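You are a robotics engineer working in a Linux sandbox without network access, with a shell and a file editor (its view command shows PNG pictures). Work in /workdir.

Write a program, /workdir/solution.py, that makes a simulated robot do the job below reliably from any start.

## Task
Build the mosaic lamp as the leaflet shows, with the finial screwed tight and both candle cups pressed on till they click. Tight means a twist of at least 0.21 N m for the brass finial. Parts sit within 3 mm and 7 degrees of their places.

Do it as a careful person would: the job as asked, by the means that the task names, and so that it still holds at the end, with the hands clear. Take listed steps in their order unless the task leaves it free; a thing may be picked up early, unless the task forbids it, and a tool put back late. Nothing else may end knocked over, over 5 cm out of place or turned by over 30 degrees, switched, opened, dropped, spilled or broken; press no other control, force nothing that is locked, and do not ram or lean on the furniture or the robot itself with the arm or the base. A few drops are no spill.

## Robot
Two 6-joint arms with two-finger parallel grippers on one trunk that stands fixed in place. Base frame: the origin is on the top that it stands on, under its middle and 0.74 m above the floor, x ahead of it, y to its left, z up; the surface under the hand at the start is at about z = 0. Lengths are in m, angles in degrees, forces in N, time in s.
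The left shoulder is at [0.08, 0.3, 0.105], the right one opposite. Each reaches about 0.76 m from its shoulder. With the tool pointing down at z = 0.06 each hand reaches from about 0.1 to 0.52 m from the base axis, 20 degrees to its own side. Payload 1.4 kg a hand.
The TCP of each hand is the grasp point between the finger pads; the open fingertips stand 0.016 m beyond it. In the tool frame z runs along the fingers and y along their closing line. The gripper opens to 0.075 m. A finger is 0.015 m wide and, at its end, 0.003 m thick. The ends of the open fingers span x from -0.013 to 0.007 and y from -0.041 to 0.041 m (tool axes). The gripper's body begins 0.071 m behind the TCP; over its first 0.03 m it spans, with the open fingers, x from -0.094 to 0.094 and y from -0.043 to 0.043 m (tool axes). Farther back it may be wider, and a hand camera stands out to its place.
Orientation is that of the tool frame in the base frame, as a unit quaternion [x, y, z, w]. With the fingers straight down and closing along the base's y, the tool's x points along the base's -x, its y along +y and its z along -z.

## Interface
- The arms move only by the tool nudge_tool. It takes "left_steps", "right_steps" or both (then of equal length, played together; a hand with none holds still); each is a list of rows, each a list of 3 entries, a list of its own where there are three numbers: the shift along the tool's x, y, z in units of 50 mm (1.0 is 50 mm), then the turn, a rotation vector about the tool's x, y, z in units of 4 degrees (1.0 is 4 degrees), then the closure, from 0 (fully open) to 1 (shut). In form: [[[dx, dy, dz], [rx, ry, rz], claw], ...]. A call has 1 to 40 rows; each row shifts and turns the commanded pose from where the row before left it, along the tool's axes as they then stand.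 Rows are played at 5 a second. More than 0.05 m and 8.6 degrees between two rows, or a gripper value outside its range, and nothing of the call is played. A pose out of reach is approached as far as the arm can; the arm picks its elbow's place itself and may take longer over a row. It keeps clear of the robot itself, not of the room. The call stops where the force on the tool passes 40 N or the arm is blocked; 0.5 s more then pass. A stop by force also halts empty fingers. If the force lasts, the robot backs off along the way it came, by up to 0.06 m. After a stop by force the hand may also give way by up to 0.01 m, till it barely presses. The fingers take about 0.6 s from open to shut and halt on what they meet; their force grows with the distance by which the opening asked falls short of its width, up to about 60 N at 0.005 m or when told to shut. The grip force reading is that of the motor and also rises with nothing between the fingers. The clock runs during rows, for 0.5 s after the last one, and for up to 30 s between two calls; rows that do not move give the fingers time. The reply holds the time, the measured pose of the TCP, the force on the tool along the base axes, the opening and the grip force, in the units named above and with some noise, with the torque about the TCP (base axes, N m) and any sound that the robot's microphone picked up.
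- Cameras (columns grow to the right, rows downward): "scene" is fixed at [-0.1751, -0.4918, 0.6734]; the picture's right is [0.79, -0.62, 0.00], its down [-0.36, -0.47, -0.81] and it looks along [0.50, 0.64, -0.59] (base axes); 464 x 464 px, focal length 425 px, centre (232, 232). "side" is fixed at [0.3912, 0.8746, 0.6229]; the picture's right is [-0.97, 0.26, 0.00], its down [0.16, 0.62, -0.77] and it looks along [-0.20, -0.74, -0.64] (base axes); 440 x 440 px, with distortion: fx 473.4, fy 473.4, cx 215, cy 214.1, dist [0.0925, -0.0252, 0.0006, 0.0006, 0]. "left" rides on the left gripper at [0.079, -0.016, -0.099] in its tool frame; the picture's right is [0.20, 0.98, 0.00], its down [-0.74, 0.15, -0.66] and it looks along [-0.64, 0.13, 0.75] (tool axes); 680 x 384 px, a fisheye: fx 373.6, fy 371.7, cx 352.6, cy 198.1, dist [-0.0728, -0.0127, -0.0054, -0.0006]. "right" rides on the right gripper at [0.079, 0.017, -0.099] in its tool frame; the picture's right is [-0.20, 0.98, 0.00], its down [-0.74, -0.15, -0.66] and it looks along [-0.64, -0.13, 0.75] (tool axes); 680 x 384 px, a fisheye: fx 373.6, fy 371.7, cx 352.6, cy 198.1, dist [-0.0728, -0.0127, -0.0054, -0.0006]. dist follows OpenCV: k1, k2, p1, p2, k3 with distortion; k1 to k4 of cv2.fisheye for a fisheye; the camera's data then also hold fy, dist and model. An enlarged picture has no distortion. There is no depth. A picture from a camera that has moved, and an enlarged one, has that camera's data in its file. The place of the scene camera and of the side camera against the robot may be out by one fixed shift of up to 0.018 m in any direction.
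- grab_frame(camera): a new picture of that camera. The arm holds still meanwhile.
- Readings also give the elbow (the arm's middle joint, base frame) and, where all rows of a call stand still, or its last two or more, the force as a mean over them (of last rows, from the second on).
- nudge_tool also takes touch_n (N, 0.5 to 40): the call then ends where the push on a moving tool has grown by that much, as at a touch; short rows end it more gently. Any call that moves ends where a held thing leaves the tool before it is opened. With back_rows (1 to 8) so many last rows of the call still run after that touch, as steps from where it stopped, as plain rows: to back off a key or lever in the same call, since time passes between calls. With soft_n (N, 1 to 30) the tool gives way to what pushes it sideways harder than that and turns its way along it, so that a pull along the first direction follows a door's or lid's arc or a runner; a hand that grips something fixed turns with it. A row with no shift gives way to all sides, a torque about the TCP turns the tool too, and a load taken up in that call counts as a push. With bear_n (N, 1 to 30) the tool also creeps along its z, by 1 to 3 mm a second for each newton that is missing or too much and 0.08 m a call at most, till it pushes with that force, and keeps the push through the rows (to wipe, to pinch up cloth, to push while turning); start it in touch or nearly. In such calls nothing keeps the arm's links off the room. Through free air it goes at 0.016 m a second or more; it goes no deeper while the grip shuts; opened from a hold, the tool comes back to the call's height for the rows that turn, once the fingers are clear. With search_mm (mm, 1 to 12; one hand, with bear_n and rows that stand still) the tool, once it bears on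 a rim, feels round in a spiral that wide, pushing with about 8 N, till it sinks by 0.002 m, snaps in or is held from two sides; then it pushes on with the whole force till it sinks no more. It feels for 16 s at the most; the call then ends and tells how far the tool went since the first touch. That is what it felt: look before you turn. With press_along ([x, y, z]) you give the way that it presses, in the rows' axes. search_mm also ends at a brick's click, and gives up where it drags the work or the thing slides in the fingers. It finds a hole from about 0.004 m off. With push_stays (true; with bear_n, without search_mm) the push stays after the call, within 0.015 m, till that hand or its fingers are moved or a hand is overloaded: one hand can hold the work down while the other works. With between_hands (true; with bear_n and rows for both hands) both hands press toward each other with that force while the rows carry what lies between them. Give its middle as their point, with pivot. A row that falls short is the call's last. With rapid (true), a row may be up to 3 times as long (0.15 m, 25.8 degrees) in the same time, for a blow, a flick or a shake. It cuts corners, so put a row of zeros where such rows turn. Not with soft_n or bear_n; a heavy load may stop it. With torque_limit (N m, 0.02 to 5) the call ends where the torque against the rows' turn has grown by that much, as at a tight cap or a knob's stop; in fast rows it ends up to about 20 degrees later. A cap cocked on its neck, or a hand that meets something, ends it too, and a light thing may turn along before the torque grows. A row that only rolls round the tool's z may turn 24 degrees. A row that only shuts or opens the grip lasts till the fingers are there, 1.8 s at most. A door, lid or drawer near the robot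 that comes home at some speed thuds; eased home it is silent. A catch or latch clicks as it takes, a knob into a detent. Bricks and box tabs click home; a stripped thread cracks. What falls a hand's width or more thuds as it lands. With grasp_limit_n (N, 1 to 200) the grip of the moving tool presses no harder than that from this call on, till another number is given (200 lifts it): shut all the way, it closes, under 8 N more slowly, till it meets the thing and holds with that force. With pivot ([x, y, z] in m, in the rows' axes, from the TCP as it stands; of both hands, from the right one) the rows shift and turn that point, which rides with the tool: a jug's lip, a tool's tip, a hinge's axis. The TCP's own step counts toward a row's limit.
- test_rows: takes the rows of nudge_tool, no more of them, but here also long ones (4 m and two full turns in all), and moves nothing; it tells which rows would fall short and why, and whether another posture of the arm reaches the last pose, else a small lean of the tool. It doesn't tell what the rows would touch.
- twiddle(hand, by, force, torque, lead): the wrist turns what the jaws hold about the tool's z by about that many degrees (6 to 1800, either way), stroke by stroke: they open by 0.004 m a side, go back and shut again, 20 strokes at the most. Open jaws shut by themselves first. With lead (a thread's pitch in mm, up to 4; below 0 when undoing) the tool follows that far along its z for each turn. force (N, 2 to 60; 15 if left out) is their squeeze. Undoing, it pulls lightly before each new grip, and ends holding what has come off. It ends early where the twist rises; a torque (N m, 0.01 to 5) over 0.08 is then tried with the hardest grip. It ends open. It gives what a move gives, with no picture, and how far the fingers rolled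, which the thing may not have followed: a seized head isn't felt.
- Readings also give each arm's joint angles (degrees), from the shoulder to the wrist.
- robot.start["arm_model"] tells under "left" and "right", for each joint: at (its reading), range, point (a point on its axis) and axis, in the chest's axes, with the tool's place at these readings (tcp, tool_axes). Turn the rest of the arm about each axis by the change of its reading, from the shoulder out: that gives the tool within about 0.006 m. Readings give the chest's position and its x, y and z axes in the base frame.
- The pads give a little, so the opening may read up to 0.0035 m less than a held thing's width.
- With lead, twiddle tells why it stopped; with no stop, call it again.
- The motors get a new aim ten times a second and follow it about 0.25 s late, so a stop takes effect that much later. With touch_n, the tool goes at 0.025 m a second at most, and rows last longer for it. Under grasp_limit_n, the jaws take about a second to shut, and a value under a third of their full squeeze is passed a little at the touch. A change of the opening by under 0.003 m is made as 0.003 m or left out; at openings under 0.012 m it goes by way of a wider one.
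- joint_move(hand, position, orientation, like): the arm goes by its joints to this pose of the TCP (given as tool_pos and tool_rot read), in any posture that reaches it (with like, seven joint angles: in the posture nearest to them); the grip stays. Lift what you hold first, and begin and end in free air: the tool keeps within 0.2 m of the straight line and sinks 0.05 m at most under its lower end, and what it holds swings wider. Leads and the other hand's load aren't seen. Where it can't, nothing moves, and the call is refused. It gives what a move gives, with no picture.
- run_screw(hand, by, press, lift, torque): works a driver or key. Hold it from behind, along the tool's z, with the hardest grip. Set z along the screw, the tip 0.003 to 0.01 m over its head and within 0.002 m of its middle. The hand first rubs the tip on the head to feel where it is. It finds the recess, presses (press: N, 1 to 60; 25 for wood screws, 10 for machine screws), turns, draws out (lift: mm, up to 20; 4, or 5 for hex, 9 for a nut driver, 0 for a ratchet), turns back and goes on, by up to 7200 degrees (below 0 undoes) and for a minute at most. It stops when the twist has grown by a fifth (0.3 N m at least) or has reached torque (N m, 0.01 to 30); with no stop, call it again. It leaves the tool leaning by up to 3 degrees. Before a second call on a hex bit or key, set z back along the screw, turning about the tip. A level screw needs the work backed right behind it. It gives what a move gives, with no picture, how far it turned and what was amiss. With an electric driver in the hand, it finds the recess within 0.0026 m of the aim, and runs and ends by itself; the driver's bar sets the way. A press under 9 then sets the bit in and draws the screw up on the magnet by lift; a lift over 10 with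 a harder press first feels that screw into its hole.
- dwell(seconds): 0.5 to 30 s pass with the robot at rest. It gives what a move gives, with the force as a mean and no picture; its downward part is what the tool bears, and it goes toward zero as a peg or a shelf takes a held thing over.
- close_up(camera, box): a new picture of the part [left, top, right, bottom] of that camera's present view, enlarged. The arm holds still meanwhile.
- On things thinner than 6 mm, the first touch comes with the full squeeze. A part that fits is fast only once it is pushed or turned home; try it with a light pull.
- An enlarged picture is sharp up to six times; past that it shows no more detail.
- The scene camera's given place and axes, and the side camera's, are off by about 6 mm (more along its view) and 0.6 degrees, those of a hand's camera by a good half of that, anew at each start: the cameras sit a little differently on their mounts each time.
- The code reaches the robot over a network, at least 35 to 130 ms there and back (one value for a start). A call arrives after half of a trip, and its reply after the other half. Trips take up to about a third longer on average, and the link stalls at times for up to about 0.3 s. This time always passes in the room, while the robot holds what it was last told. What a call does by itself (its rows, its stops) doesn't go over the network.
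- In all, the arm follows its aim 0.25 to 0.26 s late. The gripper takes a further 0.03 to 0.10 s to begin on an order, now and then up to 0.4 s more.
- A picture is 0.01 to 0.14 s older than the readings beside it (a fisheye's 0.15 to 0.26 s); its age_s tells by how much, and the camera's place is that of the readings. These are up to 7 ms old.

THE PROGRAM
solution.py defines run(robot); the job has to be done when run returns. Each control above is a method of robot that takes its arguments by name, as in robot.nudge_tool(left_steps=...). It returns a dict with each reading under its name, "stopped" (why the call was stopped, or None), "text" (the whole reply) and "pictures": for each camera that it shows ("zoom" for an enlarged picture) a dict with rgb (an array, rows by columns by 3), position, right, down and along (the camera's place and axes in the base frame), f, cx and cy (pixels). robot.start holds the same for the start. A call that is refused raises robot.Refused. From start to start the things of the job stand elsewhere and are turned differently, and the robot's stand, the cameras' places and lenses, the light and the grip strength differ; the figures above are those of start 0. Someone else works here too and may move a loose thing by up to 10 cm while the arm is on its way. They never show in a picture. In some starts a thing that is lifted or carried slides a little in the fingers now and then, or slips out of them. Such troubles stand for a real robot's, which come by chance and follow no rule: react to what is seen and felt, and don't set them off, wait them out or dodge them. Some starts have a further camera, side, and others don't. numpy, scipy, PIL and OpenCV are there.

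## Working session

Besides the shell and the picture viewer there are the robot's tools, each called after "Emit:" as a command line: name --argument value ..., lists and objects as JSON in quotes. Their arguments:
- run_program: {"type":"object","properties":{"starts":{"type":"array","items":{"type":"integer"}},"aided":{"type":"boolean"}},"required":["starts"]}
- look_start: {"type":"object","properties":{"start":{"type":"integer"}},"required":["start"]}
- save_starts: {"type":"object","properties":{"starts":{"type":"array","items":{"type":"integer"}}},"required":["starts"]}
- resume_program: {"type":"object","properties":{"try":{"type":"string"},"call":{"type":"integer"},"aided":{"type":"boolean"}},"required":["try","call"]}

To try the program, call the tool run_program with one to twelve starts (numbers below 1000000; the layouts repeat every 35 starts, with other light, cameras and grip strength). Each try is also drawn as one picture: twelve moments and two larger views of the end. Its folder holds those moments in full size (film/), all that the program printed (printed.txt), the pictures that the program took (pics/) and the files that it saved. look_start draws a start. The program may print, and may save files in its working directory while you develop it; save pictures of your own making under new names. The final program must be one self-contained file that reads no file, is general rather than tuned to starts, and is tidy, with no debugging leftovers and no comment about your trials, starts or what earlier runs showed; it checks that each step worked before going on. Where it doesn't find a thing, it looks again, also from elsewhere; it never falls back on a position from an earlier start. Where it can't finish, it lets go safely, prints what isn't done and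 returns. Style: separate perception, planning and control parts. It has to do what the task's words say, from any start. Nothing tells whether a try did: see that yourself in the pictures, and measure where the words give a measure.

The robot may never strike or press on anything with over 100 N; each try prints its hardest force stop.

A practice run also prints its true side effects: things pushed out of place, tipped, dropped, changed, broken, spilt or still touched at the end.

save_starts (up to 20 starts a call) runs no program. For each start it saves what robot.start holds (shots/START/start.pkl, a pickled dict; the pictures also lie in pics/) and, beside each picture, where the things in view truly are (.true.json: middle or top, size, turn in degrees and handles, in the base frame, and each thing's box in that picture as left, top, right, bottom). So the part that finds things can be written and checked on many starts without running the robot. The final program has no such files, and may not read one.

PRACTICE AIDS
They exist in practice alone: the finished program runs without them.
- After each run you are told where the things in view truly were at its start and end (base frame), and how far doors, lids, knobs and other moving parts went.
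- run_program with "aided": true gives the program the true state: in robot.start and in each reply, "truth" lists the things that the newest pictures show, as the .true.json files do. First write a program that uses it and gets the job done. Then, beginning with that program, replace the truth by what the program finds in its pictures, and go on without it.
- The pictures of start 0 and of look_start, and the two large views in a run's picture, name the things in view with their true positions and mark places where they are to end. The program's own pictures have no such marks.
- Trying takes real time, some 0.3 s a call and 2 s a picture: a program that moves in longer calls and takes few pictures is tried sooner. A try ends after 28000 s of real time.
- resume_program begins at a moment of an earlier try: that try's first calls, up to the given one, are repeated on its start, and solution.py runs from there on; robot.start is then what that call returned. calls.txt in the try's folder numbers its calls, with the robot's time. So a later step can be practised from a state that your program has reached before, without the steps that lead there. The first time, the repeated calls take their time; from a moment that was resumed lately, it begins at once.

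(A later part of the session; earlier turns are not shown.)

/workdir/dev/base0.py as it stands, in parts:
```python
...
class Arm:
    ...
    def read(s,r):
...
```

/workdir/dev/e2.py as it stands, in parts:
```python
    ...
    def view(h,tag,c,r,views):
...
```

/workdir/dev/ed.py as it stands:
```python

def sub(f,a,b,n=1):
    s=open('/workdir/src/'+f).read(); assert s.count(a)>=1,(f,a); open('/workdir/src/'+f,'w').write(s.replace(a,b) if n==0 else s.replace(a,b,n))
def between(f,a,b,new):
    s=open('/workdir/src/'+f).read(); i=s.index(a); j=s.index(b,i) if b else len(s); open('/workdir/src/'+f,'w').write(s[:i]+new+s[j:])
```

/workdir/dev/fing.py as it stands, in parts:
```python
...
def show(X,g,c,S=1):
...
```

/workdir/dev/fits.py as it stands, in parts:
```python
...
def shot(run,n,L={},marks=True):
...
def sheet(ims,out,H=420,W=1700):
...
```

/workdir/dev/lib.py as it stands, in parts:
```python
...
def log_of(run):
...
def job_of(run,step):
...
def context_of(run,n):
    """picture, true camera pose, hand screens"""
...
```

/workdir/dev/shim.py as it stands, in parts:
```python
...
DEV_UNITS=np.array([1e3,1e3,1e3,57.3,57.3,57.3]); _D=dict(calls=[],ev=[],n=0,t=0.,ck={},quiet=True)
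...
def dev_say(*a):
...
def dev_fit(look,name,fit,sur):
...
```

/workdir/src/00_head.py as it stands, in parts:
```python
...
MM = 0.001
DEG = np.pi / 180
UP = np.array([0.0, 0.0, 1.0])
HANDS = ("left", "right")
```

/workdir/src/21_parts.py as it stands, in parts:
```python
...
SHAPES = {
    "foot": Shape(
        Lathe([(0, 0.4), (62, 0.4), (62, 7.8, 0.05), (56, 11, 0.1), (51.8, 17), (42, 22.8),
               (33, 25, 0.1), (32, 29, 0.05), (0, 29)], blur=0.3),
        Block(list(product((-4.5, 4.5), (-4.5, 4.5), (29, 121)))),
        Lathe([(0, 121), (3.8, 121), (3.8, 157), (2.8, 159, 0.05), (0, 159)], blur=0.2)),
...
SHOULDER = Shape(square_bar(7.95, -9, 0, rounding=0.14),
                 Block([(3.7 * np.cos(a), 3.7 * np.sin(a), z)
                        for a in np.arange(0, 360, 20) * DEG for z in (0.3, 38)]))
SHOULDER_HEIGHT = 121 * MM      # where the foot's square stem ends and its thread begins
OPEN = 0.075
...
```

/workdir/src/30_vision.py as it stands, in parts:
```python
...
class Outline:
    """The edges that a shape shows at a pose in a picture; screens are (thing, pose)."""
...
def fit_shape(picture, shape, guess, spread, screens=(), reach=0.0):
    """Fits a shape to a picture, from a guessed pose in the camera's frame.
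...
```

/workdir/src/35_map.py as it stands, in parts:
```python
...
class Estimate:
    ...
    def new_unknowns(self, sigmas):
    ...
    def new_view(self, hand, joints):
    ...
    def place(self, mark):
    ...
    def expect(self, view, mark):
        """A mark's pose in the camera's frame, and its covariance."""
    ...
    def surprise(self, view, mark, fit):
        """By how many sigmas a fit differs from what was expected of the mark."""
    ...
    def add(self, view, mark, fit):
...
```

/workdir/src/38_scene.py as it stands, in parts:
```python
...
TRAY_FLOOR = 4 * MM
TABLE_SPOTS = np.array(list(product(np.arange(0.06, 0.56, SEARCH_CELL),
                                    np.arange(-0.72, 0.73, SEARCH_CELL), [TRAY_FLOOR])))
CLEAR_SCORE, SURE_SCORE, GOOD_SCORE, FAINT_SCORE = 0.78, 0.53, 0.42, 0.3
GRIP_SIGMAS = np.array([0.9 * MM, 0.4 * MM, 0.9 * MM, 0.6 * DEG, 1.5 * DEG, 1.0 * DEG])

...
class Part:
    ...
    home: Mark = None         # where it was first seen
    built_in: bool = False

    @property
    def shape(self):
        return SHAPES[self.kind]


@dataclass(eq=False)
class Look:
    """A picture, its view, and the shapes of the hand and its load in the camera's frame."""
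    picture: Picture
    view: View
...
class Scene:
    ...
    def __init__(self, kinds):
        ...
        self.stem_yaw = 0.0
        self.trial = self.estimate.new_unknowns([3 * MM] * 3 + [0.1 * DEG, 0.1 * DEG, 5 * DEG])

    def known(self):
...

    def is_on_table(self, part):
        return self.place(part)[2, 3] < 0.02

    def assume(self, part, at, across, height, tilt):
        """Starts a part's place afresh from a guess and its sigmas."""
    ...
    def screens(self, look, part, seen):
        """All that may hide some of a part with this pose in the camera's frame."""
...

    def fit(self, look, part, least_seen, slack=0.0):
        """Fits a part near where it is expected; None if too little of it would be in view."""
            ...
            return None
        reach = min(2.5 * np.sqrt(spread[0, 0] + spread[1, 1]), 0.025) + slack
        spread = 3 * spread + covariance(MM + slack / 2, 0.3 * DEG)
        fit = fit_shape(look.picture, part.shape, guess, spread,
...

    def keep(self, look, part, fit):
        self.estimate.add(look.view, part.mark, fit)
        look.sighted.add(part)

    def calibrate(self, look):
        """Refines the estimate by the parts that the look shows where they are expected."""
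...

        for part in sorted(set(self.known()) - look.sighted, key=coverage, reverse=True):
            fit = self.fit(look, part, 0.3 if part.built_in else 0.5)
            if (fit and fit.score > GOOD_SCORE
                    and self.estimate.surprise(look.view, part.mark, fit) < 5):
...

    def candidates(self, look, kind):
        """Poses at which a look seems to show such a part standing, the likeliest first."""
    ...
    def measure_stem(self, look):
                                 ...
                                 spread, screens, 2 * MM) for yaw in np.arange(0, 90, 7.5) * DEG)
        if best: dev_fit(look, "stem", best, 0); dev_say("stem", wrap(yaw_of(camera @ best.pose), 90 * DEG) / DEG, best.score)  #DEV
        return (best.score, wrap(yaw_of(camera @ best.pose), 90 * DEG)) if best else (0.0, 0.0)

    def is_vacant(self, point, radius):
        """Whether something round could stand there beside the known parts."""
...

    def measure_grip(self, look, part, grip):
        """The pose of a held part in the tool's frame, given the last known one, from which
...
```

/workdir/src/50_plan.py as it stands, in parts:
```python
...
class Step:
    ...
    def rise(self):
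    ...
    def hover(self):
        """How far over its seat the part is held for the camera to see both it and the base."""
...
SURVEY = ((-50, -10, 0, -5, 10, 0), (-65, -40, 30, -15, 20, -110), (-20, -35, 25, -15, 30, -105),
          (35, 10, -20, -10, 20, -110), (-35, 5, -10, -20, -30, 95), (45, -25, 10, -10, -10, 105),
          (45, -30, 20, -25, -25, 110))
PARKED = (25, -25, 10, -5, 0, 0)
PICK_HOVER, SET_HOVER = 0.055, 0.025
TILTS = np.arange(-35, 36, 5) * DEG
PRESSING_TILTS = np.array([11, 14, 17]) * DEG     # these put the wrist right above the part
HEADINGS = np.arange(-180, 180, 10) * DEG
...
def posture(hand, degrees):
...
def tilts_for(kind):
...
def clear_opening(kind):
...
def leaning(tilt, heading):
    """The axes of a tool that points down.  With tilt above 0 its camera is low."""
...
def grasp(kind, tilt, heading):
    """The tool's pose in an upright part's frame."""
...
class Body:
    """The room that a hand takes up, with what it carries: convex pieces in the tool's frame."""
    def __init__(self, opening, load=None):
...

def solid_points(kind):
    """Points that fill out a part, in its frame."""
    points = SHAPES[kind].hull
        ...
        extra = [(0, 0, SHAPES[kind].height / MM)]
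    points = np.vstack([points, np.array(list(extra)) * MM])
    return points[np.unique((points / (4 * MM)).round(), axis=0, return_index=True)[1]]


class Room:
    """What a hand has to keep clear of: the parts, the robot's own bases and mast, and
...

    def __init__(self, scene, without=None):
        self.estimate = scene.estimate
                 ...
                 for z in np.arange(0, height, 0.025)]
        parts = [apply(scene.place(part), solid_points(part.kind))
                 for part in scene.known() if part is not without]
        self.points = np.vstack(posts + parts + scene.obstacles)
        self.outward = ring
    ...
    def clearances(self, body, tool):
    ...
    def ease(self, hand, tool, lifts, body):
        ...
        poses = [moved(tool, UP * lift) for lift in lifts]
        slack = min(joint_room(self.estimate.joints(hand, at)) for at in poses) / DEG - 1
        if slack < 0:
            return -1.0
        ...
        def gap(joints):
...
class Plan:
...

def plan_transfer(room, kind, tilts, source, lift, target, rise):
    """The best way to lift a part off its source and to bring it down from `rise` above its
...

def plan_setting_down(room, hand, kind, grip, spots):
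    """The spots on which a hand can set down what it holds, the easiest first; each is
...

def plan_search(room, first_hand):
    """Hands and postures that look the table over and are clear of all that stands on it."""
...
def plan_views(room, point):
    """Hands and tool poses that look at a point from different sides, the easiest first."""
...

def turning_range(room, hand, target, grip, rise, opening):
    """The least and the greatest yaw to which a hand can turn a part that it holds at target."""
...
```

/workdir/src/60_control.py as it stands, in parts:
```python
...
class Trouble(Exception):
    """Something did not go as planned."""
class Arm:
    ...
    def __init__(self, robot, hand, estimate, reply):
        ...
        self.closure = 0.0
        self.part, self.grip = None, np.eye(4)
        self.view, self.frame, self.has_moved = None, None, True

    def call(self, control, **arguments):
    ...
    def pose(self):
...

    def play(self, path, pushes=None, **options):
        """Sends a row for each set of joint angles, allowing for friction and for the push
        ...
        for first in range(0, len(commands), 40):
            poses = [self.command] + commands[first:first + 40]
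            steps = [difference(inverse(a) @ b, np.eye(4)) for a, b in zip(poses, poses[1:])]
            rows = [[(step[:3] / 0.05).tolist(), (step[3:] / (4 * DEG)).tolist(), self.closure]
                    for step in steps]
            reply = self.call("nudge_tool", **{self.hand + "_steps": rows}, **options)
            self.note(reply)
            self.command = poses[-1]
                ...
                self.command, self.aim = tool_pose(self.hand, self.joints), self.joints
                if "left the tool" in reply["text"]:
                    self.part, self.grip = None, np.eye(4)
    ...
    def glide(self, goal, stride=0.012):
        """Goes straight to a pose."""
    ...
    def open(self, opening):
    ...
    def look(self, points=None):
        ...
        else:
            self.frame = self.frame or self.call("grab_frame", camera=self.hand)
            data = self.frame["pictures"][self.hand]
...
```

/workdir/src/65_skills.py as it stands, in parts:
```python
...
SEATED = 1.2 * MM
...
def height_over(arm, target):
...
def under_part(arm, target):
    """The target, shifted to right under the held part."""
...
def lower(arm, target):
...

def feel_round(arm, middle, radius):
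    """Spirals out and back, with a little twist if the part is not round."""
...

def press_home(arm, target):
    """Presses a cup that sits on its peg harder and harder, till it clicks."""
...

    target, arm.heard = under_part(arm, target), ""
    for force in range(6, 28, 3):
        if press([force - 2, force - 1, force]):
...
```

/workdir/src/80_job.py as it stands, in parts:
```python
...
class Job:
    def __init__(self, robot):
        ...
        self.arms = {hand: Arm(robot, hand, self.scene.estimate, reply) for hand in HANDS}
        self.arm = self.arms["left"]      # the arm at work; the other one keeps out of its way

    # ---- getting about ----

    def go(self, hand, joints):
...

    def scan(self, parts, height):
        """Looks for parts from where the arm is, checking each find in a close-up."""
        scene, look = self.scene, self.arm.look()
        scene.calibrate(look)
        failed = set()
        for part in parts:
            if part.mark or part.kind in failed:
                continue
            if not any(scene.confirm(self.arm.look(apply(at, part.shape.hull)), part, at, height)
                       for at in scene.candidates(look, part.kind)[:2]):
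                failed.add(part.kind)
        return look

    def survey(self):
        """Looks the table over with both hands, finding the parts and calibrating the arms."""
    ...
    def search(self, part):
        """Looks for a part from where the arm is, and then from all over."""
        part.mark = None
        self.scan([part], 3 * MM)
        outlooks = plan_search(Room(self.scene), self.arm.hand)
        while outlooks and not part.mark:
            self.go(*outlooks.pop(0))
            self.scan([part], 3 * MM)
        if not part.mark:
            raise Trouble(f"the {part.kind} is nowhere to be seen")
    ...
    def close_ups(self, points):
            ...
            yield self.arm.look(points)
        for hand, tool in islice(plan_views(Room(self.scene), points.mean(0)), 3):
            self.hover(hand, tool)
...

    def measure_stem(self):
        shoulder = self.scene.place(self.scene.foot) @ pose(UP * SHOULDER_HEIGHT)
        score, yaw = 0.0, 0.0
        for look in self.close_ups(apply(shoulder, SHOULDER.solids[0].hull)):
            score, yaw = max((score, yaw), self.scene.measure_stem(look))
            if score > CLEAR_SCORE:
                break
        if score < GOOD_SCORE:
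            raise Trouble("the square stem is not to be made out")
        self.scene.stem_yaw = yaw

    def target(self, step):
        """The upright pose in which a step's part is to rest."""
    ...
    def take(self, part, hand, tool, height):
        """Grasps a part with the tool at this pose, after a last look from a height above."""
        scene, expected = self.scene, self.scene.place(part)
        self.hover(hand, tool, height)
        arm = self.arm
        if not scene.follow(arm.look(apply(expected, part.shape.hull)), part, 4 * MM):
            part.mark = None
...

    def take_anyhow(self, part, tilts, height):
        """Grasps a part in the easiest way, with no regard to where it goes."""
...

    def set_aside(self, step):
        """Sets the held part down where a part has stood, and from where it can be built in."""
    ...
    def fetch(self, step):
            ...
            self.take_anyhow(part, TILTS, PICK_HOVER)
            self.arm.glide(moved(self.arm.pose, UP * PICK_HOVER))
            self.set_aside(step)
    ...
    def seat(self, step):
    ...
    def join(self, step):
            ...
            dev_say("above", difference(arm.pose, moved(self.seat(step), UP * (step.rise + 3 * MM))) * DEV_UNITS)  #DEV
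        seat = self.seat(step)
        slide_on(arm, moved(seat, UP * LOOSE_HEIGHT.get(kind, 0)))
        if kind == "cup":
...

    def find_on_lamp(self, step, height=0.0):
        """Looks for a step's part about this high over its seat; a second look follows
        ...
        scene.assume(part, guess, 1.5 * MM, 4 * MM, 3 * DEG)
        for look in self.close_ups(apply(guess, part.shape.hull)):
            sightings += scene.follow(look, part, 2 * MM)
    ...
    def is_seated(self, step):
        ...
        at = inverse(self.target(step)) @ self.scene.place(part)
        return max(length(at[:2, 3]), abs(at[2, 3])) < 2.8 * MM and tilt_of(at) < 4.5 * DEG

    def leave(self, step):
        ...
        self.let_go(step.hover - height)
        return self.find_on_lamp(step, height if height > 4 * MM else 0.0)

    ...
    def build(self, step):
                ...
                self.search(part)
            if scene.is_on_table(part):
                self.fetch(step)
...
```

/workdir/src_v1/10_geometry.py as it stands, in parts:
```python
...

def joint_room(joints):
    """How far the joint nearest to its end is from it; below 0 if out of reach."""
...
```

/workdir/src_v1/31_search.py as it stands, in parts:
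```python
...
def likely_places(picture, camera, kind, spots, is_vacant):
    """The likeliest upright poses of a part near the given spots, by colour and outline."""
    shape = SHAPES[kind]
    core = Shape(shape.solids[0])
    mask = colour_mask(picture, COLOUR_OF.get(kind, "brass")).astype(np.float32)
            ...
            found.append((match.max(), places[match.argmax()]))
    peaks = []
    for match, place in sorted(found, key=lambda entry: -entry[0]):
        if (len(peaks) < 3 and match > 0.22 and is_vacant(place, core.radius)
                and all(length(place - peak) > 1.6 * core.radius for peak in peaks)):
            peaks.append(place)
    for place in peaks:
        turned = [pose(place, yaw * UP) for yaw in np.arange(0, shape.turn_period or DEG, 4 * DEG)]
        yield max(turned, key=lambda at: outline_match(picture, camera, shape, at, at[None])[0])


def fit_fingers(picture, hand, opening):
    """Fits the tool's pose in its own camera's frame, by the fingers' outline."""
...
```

```bash
cd /workdir && cp -r src src_v2 && cat > /tmp/e.py <<'E'
exec(open('dev/ed.py').read())
# ---- planning
sub('50_plan.py','''        parts = [apply(scene.place(part), solid_points(part.kind))
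                 for part in scene.known() if part is not without]
''','''        parts = [apply(scene.place(part), solid_points(part.kind, with_core=part is not to_grasp))
                 for part in scene.known()]
''')
sub('50_plan.py','def __init__(self, scene, without=None):','def __init__(self, scene, to_grasp=None):')
sub('50_plan.py','''def solid_points(kind):
    """Points that fill out a part, in its frame."""''','''def solid_points(kind, with_core):
    """Points that fill out a part, in its frame; its core is the round body that is grasped."""''')
sub('50_plan.py','''    points = np.vstack([points, np.array(list(extra)) * MM])
''','''    points = np.vstack([points, np.array(list(extra)) * MM])
    if not with_core:
        points = points[np.hypot(*points[:, :2].T) > SHAPES[kind].solids[0].radius + 3 * MM]
''')
sub('50_plan.py','''        slack = min(joint_room(self.estimate.joints(hand, at)) for at in poses) / DEG - 1
''','''        slack = min(joint_room(self.estimate.joints(hand, at), ELBOW_BENT) for at in poses) / DEG - 1
''')
sub('50_plan.py','''PICK_HOVER, SET_HOVER''','''ELBOW_BENT = -52 * DEG            # planned poses stay this far from a stretched arm
PICK_HOVER, SET_HOVER''')
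between('10_geometry.py','def joint_room',None,'''def joint_room(joints, least_elbow=-np.pi):
    """How far the joint nearest to its end is from it; below 0 if out of reach."""
    if joints is None:
        return -np.pi
    return float(min(*(joints - JOINT_LOW), *(JOINT_HIGH - joints), joints[2] - least_elbow))


''')
between('50_plan.py','def plan_transfer','def plan_setting_down','''def plan_transfers(room, kind, tilts, source, lift, target, rise):
    """The ways to lift a part off its source and to bring it down from `rise` above its
    target, with one of these tilts, the easiest first."""
    body, shape, plans = Body(clear_opening(kind)), SHAPES[kind], []
    for hand, tilt in product(HANDS, tilts):
        grasps = [grasp(kind, tilt, heading) for heading in HEADINGS]
        picks = np.array([room.ease(hand, source @ g, (0, lift), body) for g in grasps])
        if picks.max() < 0:
            continue
        places = np.array([room.ease(hand, target @ g, np.linspace(rise, 0, 3), body)
                           for g in grasps])
        ease = np.outer(picks.clip(0), places.clip(0)) / (1 + 8 * (tilt - 12 * DEG) ** 2)
        if kind == "finial":
            ease *= min((places > 0.1).sum() / 18, 1)
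        if shape.turn_period:
            ease[abs(wrap(np.subtract.outer(HEADINGS, HEADINGS), shape.turn_period)) > DEG] = 0
        for i, j in enumerate(ease.argmax(1)):
            if ease[i, j] > 0:
                plans.append(Plan(hand, source @ grasps[i], target @ grasps[j], ease[i, j]))
                plans[-1].dbg = (hand, round(tilt / DEG), round(picks[i], 2), round(places[j], 2))  #DEV
    return sorted(plans, key=lambda plan: -plan.ease)


''')
between('50_plan.py','def plan_search','def turning_range','''def plan_views(room, point, distance):
    """Hands and tool poses that look at a point from different sides, the easiest first."""
    body, views = Body(OPEN), []
    for hand, tilt, heading in product(HANDS, (0, 15 * DEG, 30 * DEG), HEADINGS[::2]):
        tool = pose(point, leaning(tilt, heading)) @ pose((0.4 * distance - 0.044, 0, -distance))
        ease = room.ease(hand, tool, (0, -0.015), body) * (1 if tilt else 0.5)
        views.append((ease, heading, hand, tool))
    taken = []
    for ease, heading, hand, tool in sorted(views, key=lambda view: -view[0]):
        if ease > 0.1 and all(abs(wrap(heading - other)) > 30 * DEG for other in taken):
            taken.append(heading)
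            yield hand, tool


def plan_search(room, first_hand, last_seen):
    """Hands and postures that look the table over: first where a part was last seen, then
    all round, and then at one spot after the other from several sides."""
    def looking_at(spot):
        for hand, tool in islice(plan_views(room, spot, WIDE_VIEW), 3):
            yield hand, room.estimate.joints(hand, tool)

    if last_seen is not None:
        yield from looking_at(last_seen * [1, 1, 0])
    for hand, degrees in product(sorted(HANDS, key=lambda hand: hand != first_hand), SURVEY):
        joints = posture(hand, np.add(degrees, (8, 0, 0, 0, 0, 0)))
        if min(room.clearances(Body(OPEN), room.estimate.tool(hand, joints))) > 0.01:
            yield hand, joints
    for y, x in product(np.arange(-0.56, 0.57, 0.14), np.arange(0.1, 0.6, 0.12)):
        if (room.outward @ (x, y, 0) < room.border + 0.04).all():
            yield from looking_at(np.array([x, y, 0]))


''')
sub('50_plan.py','''PICK_HOVER, SET_HOVER = 0.055, 0.025
''','''PICK_HOVER, SET_HOVER = 0.055, 0.025
CLOSE_VIEW, WIDE_VIEW = 0.085, 0.17               # how far the TCP is from what is looked at
''')
# ---- control
sub('60_control.py','''    def play(self, path''','''    def rows_through(self, commands):
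        """The argument that takes the commanded pose through these poses, a row for each."""
        steps = [difference(inverse(a) @ b, np.eye(4))
                 for a, b in zip([self.command] + commands, commands)]
        return {self.hand + "_steps": [
            [(step[:3] / 0.05).tolist(), (step[3:] / (4 * DEG)).tolist(), self.closure]
            for step in steps]}

    def clears_body(self, tool, height):
        """Whether the hand can come down to a pose from this height above it and keep clear
        of the robot's own body, with a little to spare."""
        inward = (ARM_BASE[self.hand] - tool[:3, 3]) * [1, 1, 0]
        if length(inward) > 0.24:
            return True
        down = [self.estimate.joints(self.hand, moved(tool, 6 * MM * unit(inward) + UP * lift))
                for lift in np.linspace(height, -2 * MM, 4)]
        path = [*np.linspace(self.aim, down[0], 5)[1:-1], *down]
        reply = self.call("test_rows", **self.rows_through([tool_pose(self.hand, q) for q in path]))
        return "body" not in reply["text"]

    def play(self, path''')
sub('60_control.py','''            poses = [self.command] + commands[first:first + 40]
            steps = [difference(inverse(a) @ b, np.eye(4)) for a, b in zip(poses, poses[1:])]
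            rows = [[(step[:3] / 0.05).tolist(), (step[3:] / (4 * DEG)).tolist(), self.closure]
                    for step in steps]
            reply = self.call("nudge_tool", **{self.hand + "_steps": rows}, **options)
''','''            poses = commands[first:first + 40]
            reply = self.call("nudge_tool", **self.rows_through(poses), **options)
''')
between('65_skills.py','def feel_round','def press_home','''def trial_offsets(is_round):
    """Shifts and turns by which to try a part that catches, the smallest first."""
    for radius, count in ((0, 1), (1.6 * MM, 6), (3.2 * MM, 9)):
        for i in range(count):
            angle = 2 * np.pi * i / count
            for twist in [0] if is_round else (0, 6, -6) if count == 1 else [(0, 5, -5)[i % 3]]:
                yield radius * np.array([np.cos(angle), np.sin(angle), 0]), UP * twist * DEG


def slide_on(arm, target):
    """Slides the held part down to the target.  Where it catches, it is lifted a little
    and set down again, each time somewhat aside."""
    height = lower(arm, target)
    for trial, offset in enumerate(trial_offsets(not arm.part.shape.turn_period)):
        if height < SEATED * min(1 + trial / 4, 2):
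            return
        aside = moved(target, *offset)
        arm.glide(moved(aside, UP * (height + 4 * MM)), 3 * MM)
        arm.glide(moved(aside, UP * max(height - 5 * MM, -2.5 * MM)), 3 * MM)
        dev_say("pecked", offset[0][:2] / MM, difference(arm.pose, target) * DEV_UNITS, arm.force)  #DEV
        if height_over(arm, target) < height - 2 * MM:
            lower(arm, aside)
        height = height_over(arm, target)
    if height > 2 * SEATED:
        raise Trouble(f"the {arm.part.kind} does not go down")


''')
sub('65_skills.py','''    target, arm.heard = under_part(arm, target), ""
''','''    target = under_part(arm, target)
''')
# ---- job
sub('80_job.py','''        self.arm = self.arms["left"]      # the arm at work; the other one keeps out of its way
''','''        self.arm = self.arms["left"]      # the arm at work; the other one keeps out of its way
        self.tried = []                   # the tool poses of all grasps so far
''')
sub('80_job.py','plan_views(Room(self.scene), points.mean(0)), 3)','plan_views(Room(self.scene), points.mean(0), CLOSE_VIEW), 3)')
between('80_job.py','    def take_anyhow','    def set_aside','''    def choose(self, part, tilts, source, lift, target, rise):
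        """The best plan (see plan_transfers) that the robot can follow, if possible with a
        grasp unlike those tried before; None if there is none."""
        def was_tried(plan):
            return any(length(difference(plan.pick, tool) / ([0.015] * 3 + [15 * DEG] * 3)) < 1
                       for tool in self.tried)

        plans = plan_transfers(Room(self.scene, part), part.kind, tilts, source, lift, target, rise)
        return next((plan for plan in sorted(plans, key=was_tried)
                     if self.arms[plan.hand].clears_body(plan.pick, lift)), None)

    def take_anyhow(self, part, tilts, height):
        """Grasps a part in the easiest way, with no regard to where it goes."""
        at = self.scene.place(part)
        plan = self.choose(part, tilts, at, height, at, height)
        if plan is None:
            raise Trouble(f"no hand can reach the {part.kind}")
        dev_say("anyhow", part.kind, *plan.dbg)  #DEV
        self.take(part, plan.hand, plan.pick, height)

    def plan(self, step, source):
        part = self.scene.parts[step.part]
        return self.choose(part, tilts_for(part.kind), source, PICK_HOVER, self.target(step), step.hover)

''')
sub('80_job.py','''        scene, expected = self.scene, self.scene.place(part)
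        self.hover(hand, tool, height)
''','''        scene, expected = self.scene, self.scene.place(part)
        self.tried.append(tool)
        self.hover(hand, tool, height)
''')
sub('80_job.py','self.arm.glide(moved(self.arm.pose, UP * PICK_HOVER))','self.arm.rise(PICK_HOVER)',0)
E
python3 /tmp/e.py && cat dev/t_det.py dev/t_conf.py; dev/say.sh 013_start13 | head -30 | cut -c1-260
```

```text
exec(open('dev/t_map.py').read().split("if __name")[0])
SP=np.array(list(product(np.arange(.09,.52,.03),np.arange(-.69,.7,.03),[.004])))
R={}; t0=time.time(); n=0; bad=[]
for run in sys.argv[1:]:
    log=[e for e in pickle.load(open(f'runs/{run}/log.pkl','rb')) if e['kind']=='pic' and e['cam']==e['h']]; T={}
    for e in log:
        for t in (e['truth']['things'] if isinstance(e['truth'],dict) else e['truth']):
            if t['name'] in KIND: T[KIND[t['name']],round(t['centre'][1],2)]=np.array([*t['centre'][:2],t['foot_top_z'][0]])
    for e in log[::3]:
        est=Estimate(); h=e['h']; r=e['r']; pic=Picture(e['pic']); q=joints_for(h,pose(r[h+'_tool_pos'],Rotation.from_quat(r[h+'_tool_rot']).as_matrix())); v=est.new_view(h,q); G=gripper_shape(r[h+'_opening']); C=est.camera(v); n+=1
        for kind in SHAPES:
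            hit=set()
            for at in likely_places(pic,C,kind,SP[np.linalg.norm(SP-C[:3,3],axis=1)<.47],3):
                m=est.new_mark(at,[.003,.003,.002,.001,.001,.1]); g,S=est.expect(v,m); scr=[(G,inverse(est.mount(h)))]
                f=fit_shape(pic,SHAPES[kind],g,S,scr)
                if f is None or f.seen<.7: continue
                ok=[k for k,p in T.items() if k[0]==kind and length(p-at[:3,3])<.045]; hit|=set(ok)
                R.setdefault(kind,([],[],[]))[0 if ok else 1].append(f.score)
                if not ok and f.score>.42 or ok and f.score<.4: bad.append((draw(pic,[f],S=4,crop=30),f'{kind} {f.score:.2f} {bool(ok)}'))
            for k,p in T.items():
                if k[0]==kind and k not in hit and length(p-C[:3,3])<.44 and Outline(pic,SHAPES[kind],inverse(C)@pose(p,UP*1.57),[(G,inverse(est.mount(h)))]).seen>.97: R.setdefault(kind,([],[],[]))[2].append(1)
print((time.time()-t0)/n,'s/pic')
for k,(a,b,c) in R.items(): print(k,len(a),'true',np.sort(a)[:6],'med %.2f'%np.median(a),len(b),'false',np.sort(b)[::-1][:5],'missed',len(c))
cv2.imwrite('view/m1.png',montage([b[0] for b in bad[:32]],8,(200,200),[b[1] for b in bad[:32]]))
exec(open('dev/lib.py').read())
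for run in sys.argv[2:]:
    L=log_of(run); out={}
    for e in L['ev']:
        if e[0]=='fit' and e[2].startswith('new ') and e[2][4:] in sys.argv[1].split(','):
            kind=e[2][4:]; pic,cam,scr=context_of(run,e[1]); f=fit_shape(pic,SHAPES[kind],e[8],covariance(4*MM,DEG),scr,2*MM); P=(cam@e[8])[:3,3]
            key={'blue bead':'blue eye','candle':'votive','shade':'mosaic shade'}.get(kind,kind)
            d=min([length(np.array(t['centre'][:2])-P[:2]) for c in L['calls'] if abs(c[0]-e[1])<8 for t in (c[3].get('truth') or []) if key in t['name']],default=1)
            out.setdefault((kind,bool(d<.028)),[]).append('%.2f>%.2f'%(e[3],f.score if f else 0))
    for k in sorted(out): print(run,k,*out[k])
[70] scene foot:[284.8 -71.3 0.6] bell:[333 270.2 3.7] blue bead:[183.7 188.2 4.3] collar:[333.9 109.4 3.4] bracket:None red bead:[183.1 273.6 4.8] finial:[258.1 115.1 3.4] cup:[179.5 -280.7 3.6] cup:
[70] left off [0.3 0.4 -0.1 0.9 0.3 0.4] base [1.9 -1.8 0.6] [-0 -0.3 0] mount [-2.4 0.4 1.8]
[70] right off [0.3 -0.4 0.3 -1.1 -0.3 4.6] base [-2 1.6 -4] [-0 -0.9 0] mount [2.8 -0.5 -2.2]
[70] == step 0 bell real 192
[70] plan bell left -25 0.8 0.46
[79] shut 0.0533 [0.1 0.2 -0.7 0.1 0.1 -0]
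[84] raw grip [-0.2 -0 -0 0.2 -0.3 0] 0.8084 0.3901
[84] grip [-0.2 -0 -0.1 0.1 -0.3 0.1] opening 0.0533
[84] base True ['foot'] [-0 0 0.2] from foot [0.1 0 29]
[88] above [0.1 -0.3 -1.3 0 0.1 0]
[96] lowered [-0.6 -0.1 42.1 -0.6 -0.3 0] [0.1 1.2 -1]
[97] felt [0.5 0.6 1.7 -0.1 -0.2 0.2] [-0.2 -0.7 -1.3]
[101] lowered [-0.2 1 1.4 -0.3 -0.3 0.1] [-0.1 -1.1 -1.6]
[102] felt [-0.1 0.7 2.6 -0.1 -0.3 0.2] [0.1 1.4 -0.5]
[107] placed 1 [-0.2 0.3 -0.4 0.1 0.4 0] [285,-69,30,-150,0]
[107] == step 1 blue bead real 284
[107] plan blue bead left -25 0.77 0.59
[116] shut 0.04 [-0.1 0.6 -0.7 0.3 0.3 -0.1]
[122] raw grip [1.2 0.4 -0.5 -1 0.7 -0.3] 0.7343 1.965
[122] grip [0.9 0.3 -0.2 -0.5 0.6 -0.6] opening 0.04
[122] base True ['bell','foot'] [-0 -0.1 0] from foot [0.1 -0 61]
[126] above [-0.8 -0.1 0.6 -0.1 0.3 -0]
[134] lowered [-0.8 0 -0.2 -0 -0 -0.1] [-0.4 0.6 0.7]
[139] placed 1 [-0.7 0.3 2.6 0.4 0.3 0] [284,-70,62,10,0]
[139] == step 2 collar real 354
[139] plan collar right 20 0.84 0.68
[148] shut 0.0316 [0.2 0 1.3 0.1 -0.1 -0.1]
[153] raw grip [-0.6 -0 0.5 -0 0.2 0] 0.9039 0.6097
[153] grip [-0.4 0 0.1 -0 0.2 0] opening 0.0307
[153] base True ['blue bead'] [0.1 0.1 -0] from foot [0.1 -0.1 95]
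```

```bash
cd /workdir && cat > /tmp/e.py <<'E'
exec(open('dev/ed.py').read())
sub('38_scene.py','''GRIP_SIGMAS =''','''FIT_REACH = 0.025         # a part that may be farther off than this has to be searched for
GRIP_SIGMAS =''')
sub('38_scene.py','''    def fit(self, look, part, least_seen''','''    def doubt(self, look, part):
        """How far aside a known part may be from where a look is expected to show it."""
        return 2.5 * np.sqrt(np.trace(self.estimate.expect(look.view, part.mark)[1][:2, :2]))

    def is_wanted(self, look, part):
        """Whether a look is to be searched for a part: one whose place is not known, or the
        only one of its kind while the arm is not calibrated enough to find it again."""
        is_single = sum(other.kind == part.kind for other in self.parts) == 1
        return not part.mark or is_single and self.doubt(look, part) > FIT_REACH

    def fit(self, look, part, least_seen''')
sub('38_scene.py','''        reach = min(2.5 * np.sqrt(spread[0, 0] + spread[1, 1]), 0.025) + slack
''','''        reach = min(self.doubt(look, part), FIT_REACH) + slack
''')
sub('38_scene.py','''            fit = self.fit(look, part, 0.3 if part.built_in else 0.5)
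''','''            if self.doubt(look, part) > FIT_REACH:
                continue
            fit = self.fit(look, part, 0.3 if part.built_in else 0.5)
''')
between('38_scene.py','    def candidates','    def measure_stem','''    def fit_anew(self, look, part, at, reach):
        """Fits a part near a pose in the room that this very view has suggested."""
        seen = inverse(self.estimate.camera(look.view)) @ at
        spread = covariance(4 * MM, DEG)
        spread[3:, 3:] += np.outer(seen[:3, 2], seen[:3, 2]) * (5 * DEG) ** 2
        fit = fit_shape(look.picture, part.shape, seen, spread, self.screens(look, part, seen), reach)
        if fit: dev_fit(look, "new " + part.kind, fit, 0)  #DEV
        return fit

    def candidates(self, look, part):
        """Poses at which a look seems to show the part standing, the likeliest first."""
        def is_vacant(point, radius):
            return all(self.gap(other, point, radius) > margin for other, margin in margins.items())

        margins = {other: self.doubt(look, other) * (1 if other.kind == part.kind else -1)
                   for other in self.on_table() if other is not part}
        camera = self.estimate.camera(look.view)
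        spots = TABLE_SPOTS + UP * part.floor
        spots = spots[np.linalg.norm(spots - camera[:3, 3], axis=1) < 0.48]
        fits = [self.fit_anew(look, part, at, 3 * MM)
                for at in likely_places(look.picture, camera, part.kind, spots, is_vacant)]
        fits = [fit for fit in fits if fit and fit.score > FAINT_SCORE
                and fit.seen > (0.6 if part is self.foot else 0.8)]
        return [camera @ fit.pose for fit in sorted(fits, key=lambda fit: -fit.score)]

    def confirm(self, look, part, at, height):
        """Takes a candidate for the part if a close look bears it out; height is its z's sigma."""
        fit, before = self.fit_anew(look, part, at, 2 * MM), part.mark
        if not fit or fit.score < (GOOD_SCORE if part is self.foot else SURE_SCORE):
            return False
        if not part.mark:
            self.assume(part, pose([*at[:2, 3], part.floor], UP * yaw_of(at)), 0.05, height, 0.1 * DEG)
        dev_say("confirm", part.kind, bool(before), fit.score, self.estimate.surprise(look.view, part.mark, fit), at[:3, 3] / MM)  #DEV
        if self.estimate.surprise(look.view, part.mark, fit) > 6:
            part.mark = before
            return False
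        part.home = part.home or part.mark
        self.keep(look, part, fit)
        return True

''')
between('38_scene.py','    def is_vacant(self, point','    def measure_grip','''    def gap(self, part, point, radius):
        """By how much something round that stood at a point would stay clear of a part."""
        return min(length((apply(self.place(part), solid.origin) - point)[:2])
                   - 0.8 * (radius + solid.radius)
                   for solid in part.shape.solids if isinstance(solid, Lathe))

    def free_spots(self, part):
        """Poses at which parts have stood, and that now have room for this one."""
        owners = [part] if part.shape.turn_period else self.parts
        spots = [self.estimate.place(owner.home) for owner in owners if owner.home]
        return [spot for spot in spots if all(
            self.gap(other, spot[:3, 3], part.shape.solids[0].radius) > 0 for other in self.on_table())]

''')
sub('38_scene.py','''    def is_on_table(self, part):
        return self.place(part)[2, 3] < 0.02
''','''    def on_table(self):
        return [part for part in self.known() if self.place(part)[2, 3] < 0.02]
''')
sub('38_scene.py','''        self.trial = self.estimate.new_unknowns([3 * MM] * 3 + [0.1 * DEG, 0.1 * DEG, 5 * DEG])
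''','')
sub('38_scene.py','[TRAY_FLOOR])))','[0])))')
sub('38_scene.py','''        return SHAPES[self.kind]

''','''        return SHAPES[self.kind]

    @property
    def floor(self):
        return 0.0 if self.kind == "foot" else TRAY_FLOOR

''')
sub('80_job.py','if scene.is_on_table(part):','if part in scene.on_table():')
between('80_job.py','    def scan(','    def survey','''    def scan(self, parts, height):
        """Looks for parts from where the arm is, checking each find in a close-up."""
        scene, look = self.scene, self.arm.look()
        scene.calibrate(look)
        missing = set()
        for part in parts:
            if part.kind in missing or not scene.is_wanted(look, part):
                continue
            if not any(scene.confirm(self.arm.look(apply(at, part.shape.hull)), part, at, height)
                       for at in scene.candidates(look, part)[:2]):
                missing.add(part.kind)
        return look

''')
sub('80_job.py','''        part.mark = None
        self.scan([part], 3 * MM)
        outlooks = plan_search(Room(self.scene), self.arm.hand)
        while outlooks and not part.mark:
            self.go(*outlooks.pop(0))
            self.scan([part], 3 * MM)
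''','''        part.mark = None
        self.scan([part], 3 * MM)
        outlooks = plan_search(Room(self.scene), self.arm.hand, part.last_place)
        while not part.mark and (outlook := next(outlooks, None)):
            self.go(*outlook)
            self.scan([part], 3 * MM)
''')
sub('38_scene.py','''    built_in: bool = False
''','''    last_place: np.ndarray = None
    built_in: bool = False
''')
sub('38_scene.py','''        look.sighted.add(part)
''','''        look.sighted.add(part)
        part.last_place = self.place(part)[:3, 3]
''')
sub('60_control.py','''                    self.part, self.grip = None, np.eye(4)
                    raise''','''                    self.part.last_place = self.pose[:3, 3]
                    self.part, self.grip = None, np.eye(4)
                    raise''')
sub('60_control.py','''if "left the tool" in reply["text"]:''','''if self.part and "left the tool" in reply["text"]:''')
between('80_job.py','    def find_on_lamp','        for look in self.close_ups(apply(guess','''    def find_on_lamp(self, step, height=0.0, sigma=4 * MM):
        """Looks for a step's part about this high over its seat; a second look follows
        where the first one leaves a doubt.  Tells whether it rests in its place."""
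        scene, part = self.scene, self.scene.parts[step.part]
        guess, sightings = moved(self.target(step), UP * height), 0
        scene.assume(part, guess, 1.2 * MM, sigma, 3 * DEG)
''')
sub('80_job.py','''        return max(length(at[:2, 3]), abs(at[2, 3])) < 2.8 * MM and tilt_of(at) < 4.5 * DEG''','''        return length(at[:2, 3]) < 4 * MM and abs(at[2, 3]) < 2.8 * MM and tilt_of(at) < 4.5 * DEG''')
sub('80_job.py','''        return self.find_on_lamp(step, height if height > 4 * MM else 0.0)''','''        if height > 2 * SEATED:
            return self.find_on_lamp(step, height)
        return self.find_on_lamp(step, sigma=MM)''')
sub('80_job.py','''        seat = self.seat(step)
        slide_on(''','''        seat, arm.heard = self.seat(step), ""
        slide_on(''')
between('80_job.py','    def measure_stem','    def target','''    def measure_stem(self):
        """Finds how the square stem is turned, as the mean of what several looks show."""
        shoulder = self.scene.place(self.scene.foot) @ pose(UP * SHOULDER_HEIGHT)
        scores, yaws = np.transpose([self.scene.measure_stem(look) for look
                                     in self.close_ups(apply(shoulder, SHOULDER.solids[0].hull))])
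        if scores.max() < GOOD_SCORE:
            raise Trouble("the square stem is not to be made out")
        self.scene.stem_yaw = np.angle(scores ** 8 @ np.exp(4j * yaws)) / 4

''')
sub('38_scene.py','''wrap(yaw_of(camera @ best.pose), 90 * DEG) / DEG, best.score)  #DEV''','''wrap(yaw_of(camera @ best.pose), 90 * DEG) / DEG, best.score, "bearing", np.arctan2(*(camera[:3, 3] - shoulder)[1::-1]) / DEG)  #DEV''')
E
python3 /tmp/e.py
cat > dev/t_brk.py <<'E'
exec(open('dev/lib.py').read())
import time
kind=sys.argv[1]; key={'blue bead':'blue eye','candle':'votive','shade':'mosaic shade'}.get(kind,kind)
for run in sys.argv[2:]:
    L=log_of(run); n0=L['ck'][0][0]; job=job_of(run,0); sc=job.scene
    T=[t for c in L['calls'] if c[0]<=n0 for t in (c[3].get('truth') or []) if key in t['name']]
    part=[p for p in sc.parts if p.kind==kind][0]
    for p in sc.parts[sc.parts.index(part):]: p.mark=None
    out=[]; t0=time.time()
    for n in [n for n in L['pic'] if n<=n0 and L['C'][n][1]=='grab_frame']:
        pic,cam,scr=context_of(run,n); h=L['C'][n][2]['camera']; q=[e[3]['q'] for e in L['ev'] if e[0]=='move' and e[2]==h and e[1]<n][-1]
        look=Look(pic,sc.estimate.new_view(h,q),scr); cam=sc.estimate.camera(look.view)
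        t=T[0]; tp=pose([*t['centre'][:2],t['foot_top_z'][0]],UP*t['yaw']*DEG); seen=Outline(pic,part.shape,inverse(cam)@tp,scr).seen
        _D['ev'].clear(); c=sc.candidates(look,part); sco={tuple((cam@e[8])[:2,3].round(5)):e[3] for e in _D['ev'] if e[0]=='fit'}
        s=''.join(('+' if min(length(a[:2,3]-t['centre'][:2]) for t in T)<.025 else '-')+'%.2f'%sco[tuple(a[:2,3].round(5))] for a in c)
        if seen>.5 or s: out.append(f'{n}:{seen:.2f}[{s}]')
    print(run,*out,'%.1fs'%(time.time()-t0))
E
python3 dev/t_brk.py bracket 013_start{2,11,12,13,14}
```

```text
013_start2 32:0.69[-0.34] 48:1.00[+0.58-0.43] 53:0.96[+0.55-0.44] 57:0.85[] 60:1.00[] 5.6s
013_start11 11:1.00[+0.55-0.44-0.40] 17:0.63[] 29:0.68[-0.34] 35:0.99[+0.53] 39:1.00[] 45:1.00[] 59:0.41[-0.35] 6.0s
013_start12 11:1.00[+0.67-0.41-0.41] 18:0.56[] 30:0.68[] 37:0.87[+0.71] 42:1.00[-0.31] 48:1.00[] 63:0.62[-0.37] 5.6s
013_start13 11:1.00[+0.60-0.47-0.37] 16:0.68[] 29:0.68[] 34:1.00[+0.61-0.40] 40:1.00[] 48:1.00[] 53:0.00[-0.31] 64:0.40[-0.36] 5.8s
013_start14 11:1.00[+0.62-0.47-0.41] 17:0.68[-0.49] 30:0.68[-0.38] 33:1.00[+0.63-0.40-0.37] 38:1.00[] 45:1.00[] 50:0.00[-0.31] 60:0.34[-0.43] 5.9s
```

```bash
cd /workdir && sed -i 's/^    for p in sc.parts\[sc.parts.index(part):\]: p.mark=None/    for p in sc.parts[0 if "RAW" in __import__("os").environ else sc.parts.index(part):]: p.mark=None\n    if "RAW" in __import__("os").environ: sc.estimate=Estimate()/' dev/t_brk.py && sed -i 's/for t in T)<.025/for t in T)<.04/' dev/t_brk.py && RAW=1 python3 dev/t_brk.py bracket 013_start{2,11,12,13,14}
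cat > /tmp/e.py <<'E'
exec(open('dev/ed.py').read())
between('31_search.py','    peaks = []','def fit_fingers','''    peaks = []
    for match, place in sorted(found, key=lambda entry: -entry[0]):
        if (len(peaks) < 10 and match > 0.22 and is_vacant(place, core.radius)
                and all(length(place - peak) > 1.6 * core.radius for peak in peaks)):
            peaks.append(place)
    turns = np.arange(0, shape.turn_period or DEG, 3 * DEG)
    poses = [max((pose(place, yaw * UP) for yaw in turns), key=whole_match) for place in peaks]
    return sorted(poses, key=whole_match, reverse=True)[:3]


''')
sub('31_search.py','''    shape = SHAPES[kind]
    core =''','''    def whole_match(at):
        return outline_match(picture, camera, shape, at, at[None])[0]

    shape = SHAPES[kind]
    core =''')
E
python3 /tmp/e.py; RAW=1 python3 dev/t_brk.py bracket 013_start{2,11,12,13,14}; H=400 python3 dev/fits.py /tmp/a.png 013_start13 11,34
```

```text
013_start2 32:0.69[+0.35-0.33-0.32] 48:1.00[+0.38-0.34] 53:0.84[+0.37] 60:1.00[] 5.7s
013_start11 11:1.00[+0.53-0.44-0.39] 17:0.58[] 29:0.68[-0.35] 35:1.00[+0.52-0.37-0.31] 39:1.00[-0.36] 45:1.00[-0.38] 59:0.42[-0.33] 6.6s
013_start12 11:1.00[+0.60-0.47-0.36] 18:0.68[] 30:0.68[-0.41] 37:1.00[+0.70-0.37-0.31] 42:1.00[-0.37] 48:1.00[] 63:0.45[-0.31] 6.5s
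013_start13 5:0.28[-0.34] 11:1.00[+0.60-0.48-0.36] 16:0.68[] 29:0.68[-0.38] 34:1.00[-0.45-0.33] 40:1.00[] 48:1.00[-0.41] 64:0.42[-0.39] 6.8s
013_start14 11:1.00[+0.56-0.35-0.33] 17:0.68[-0.46] 30:0.68[-0.40] 33:1.00[-0.54-0.30] 38:1.00[] 45:1.00[] 50:0.00[-0.32] 60:0.41[-0.39] 6.5s
013_start2 32:0.69[+0.35-0.33-0.32] 48:1.00[+0.38-0.34-0.33] 53:0.84[+0.43-0.37] 60:1.00[] 10.1s
013_start11 11:1.00[+0.53-0.44-0.39] 17:0.58[] 29:0.68[-0.36] 35:1.00[+0.52-0.37] 39:1.00[-0.36] 45:1.00[-0.38] 59:0.42[-0.33] 11.1s
013_start12 11:1.00[+0.60-0.47] 18:0.68[-0.42] 30:0.68[-0.41] 37:1.00[+0.70-0.37] 42:1.00[-0.33] 48:1.00[-0.37] 10.9s
013_start13 5:0.28[-0.34] 11:1.00[+0.60-0.47-0.41] 16:0.68[] 29:0.68[-0.38] 34:1.00[+0.61-0.44-0.38] 40:1.00[] 48:1.00[-0.41] 64:0.42[-0.37] 11.5s
013_start14 11:1.00[+0.56-0.37-0.34] 17:0.68[-0.45] 30:0.68[-0.37] 33:1.00[+0.63-0.54-0.37] 38:1.00[] 45:1.00[] 50:0.00[-0.30] 60:0.41[-0.42] 11.4s
```

View /tmp/a.png

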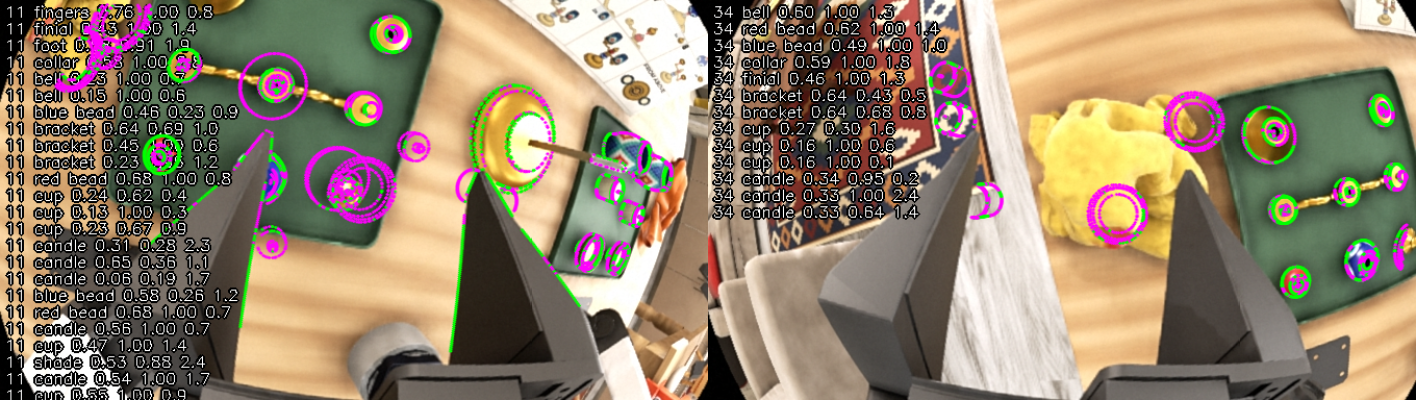

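```bash
cd /workdir && python3 - <<'E'
exec(open('dev/lib.py').read())
exec(open('dev/fits.py').read().split('\n',2)[2])
ims=[]
for run in ['013_start%d'%s for s in (13,11,12,14,15,2)]+['008_start4','008_start5']:
    L=log_of(run)
    for e in L['ev']:
        if e[0]=='fit' and e[2]=='new finial' and e[3]>.4: print(run,e[1],round(e[3],2)); ims.append(shot(run,e[1]))
sheet(ims[:12],'/tmp/a.png',H=280)
E
```

```text
013_start13 8 0.58
013_start11 8 0.57
013_start11 230 0.7
013_start12 15 0.71
013_start14 14 0.69
013_start15 17 0.73
013_start2 13 0.47
013_start2 25 0.67
```

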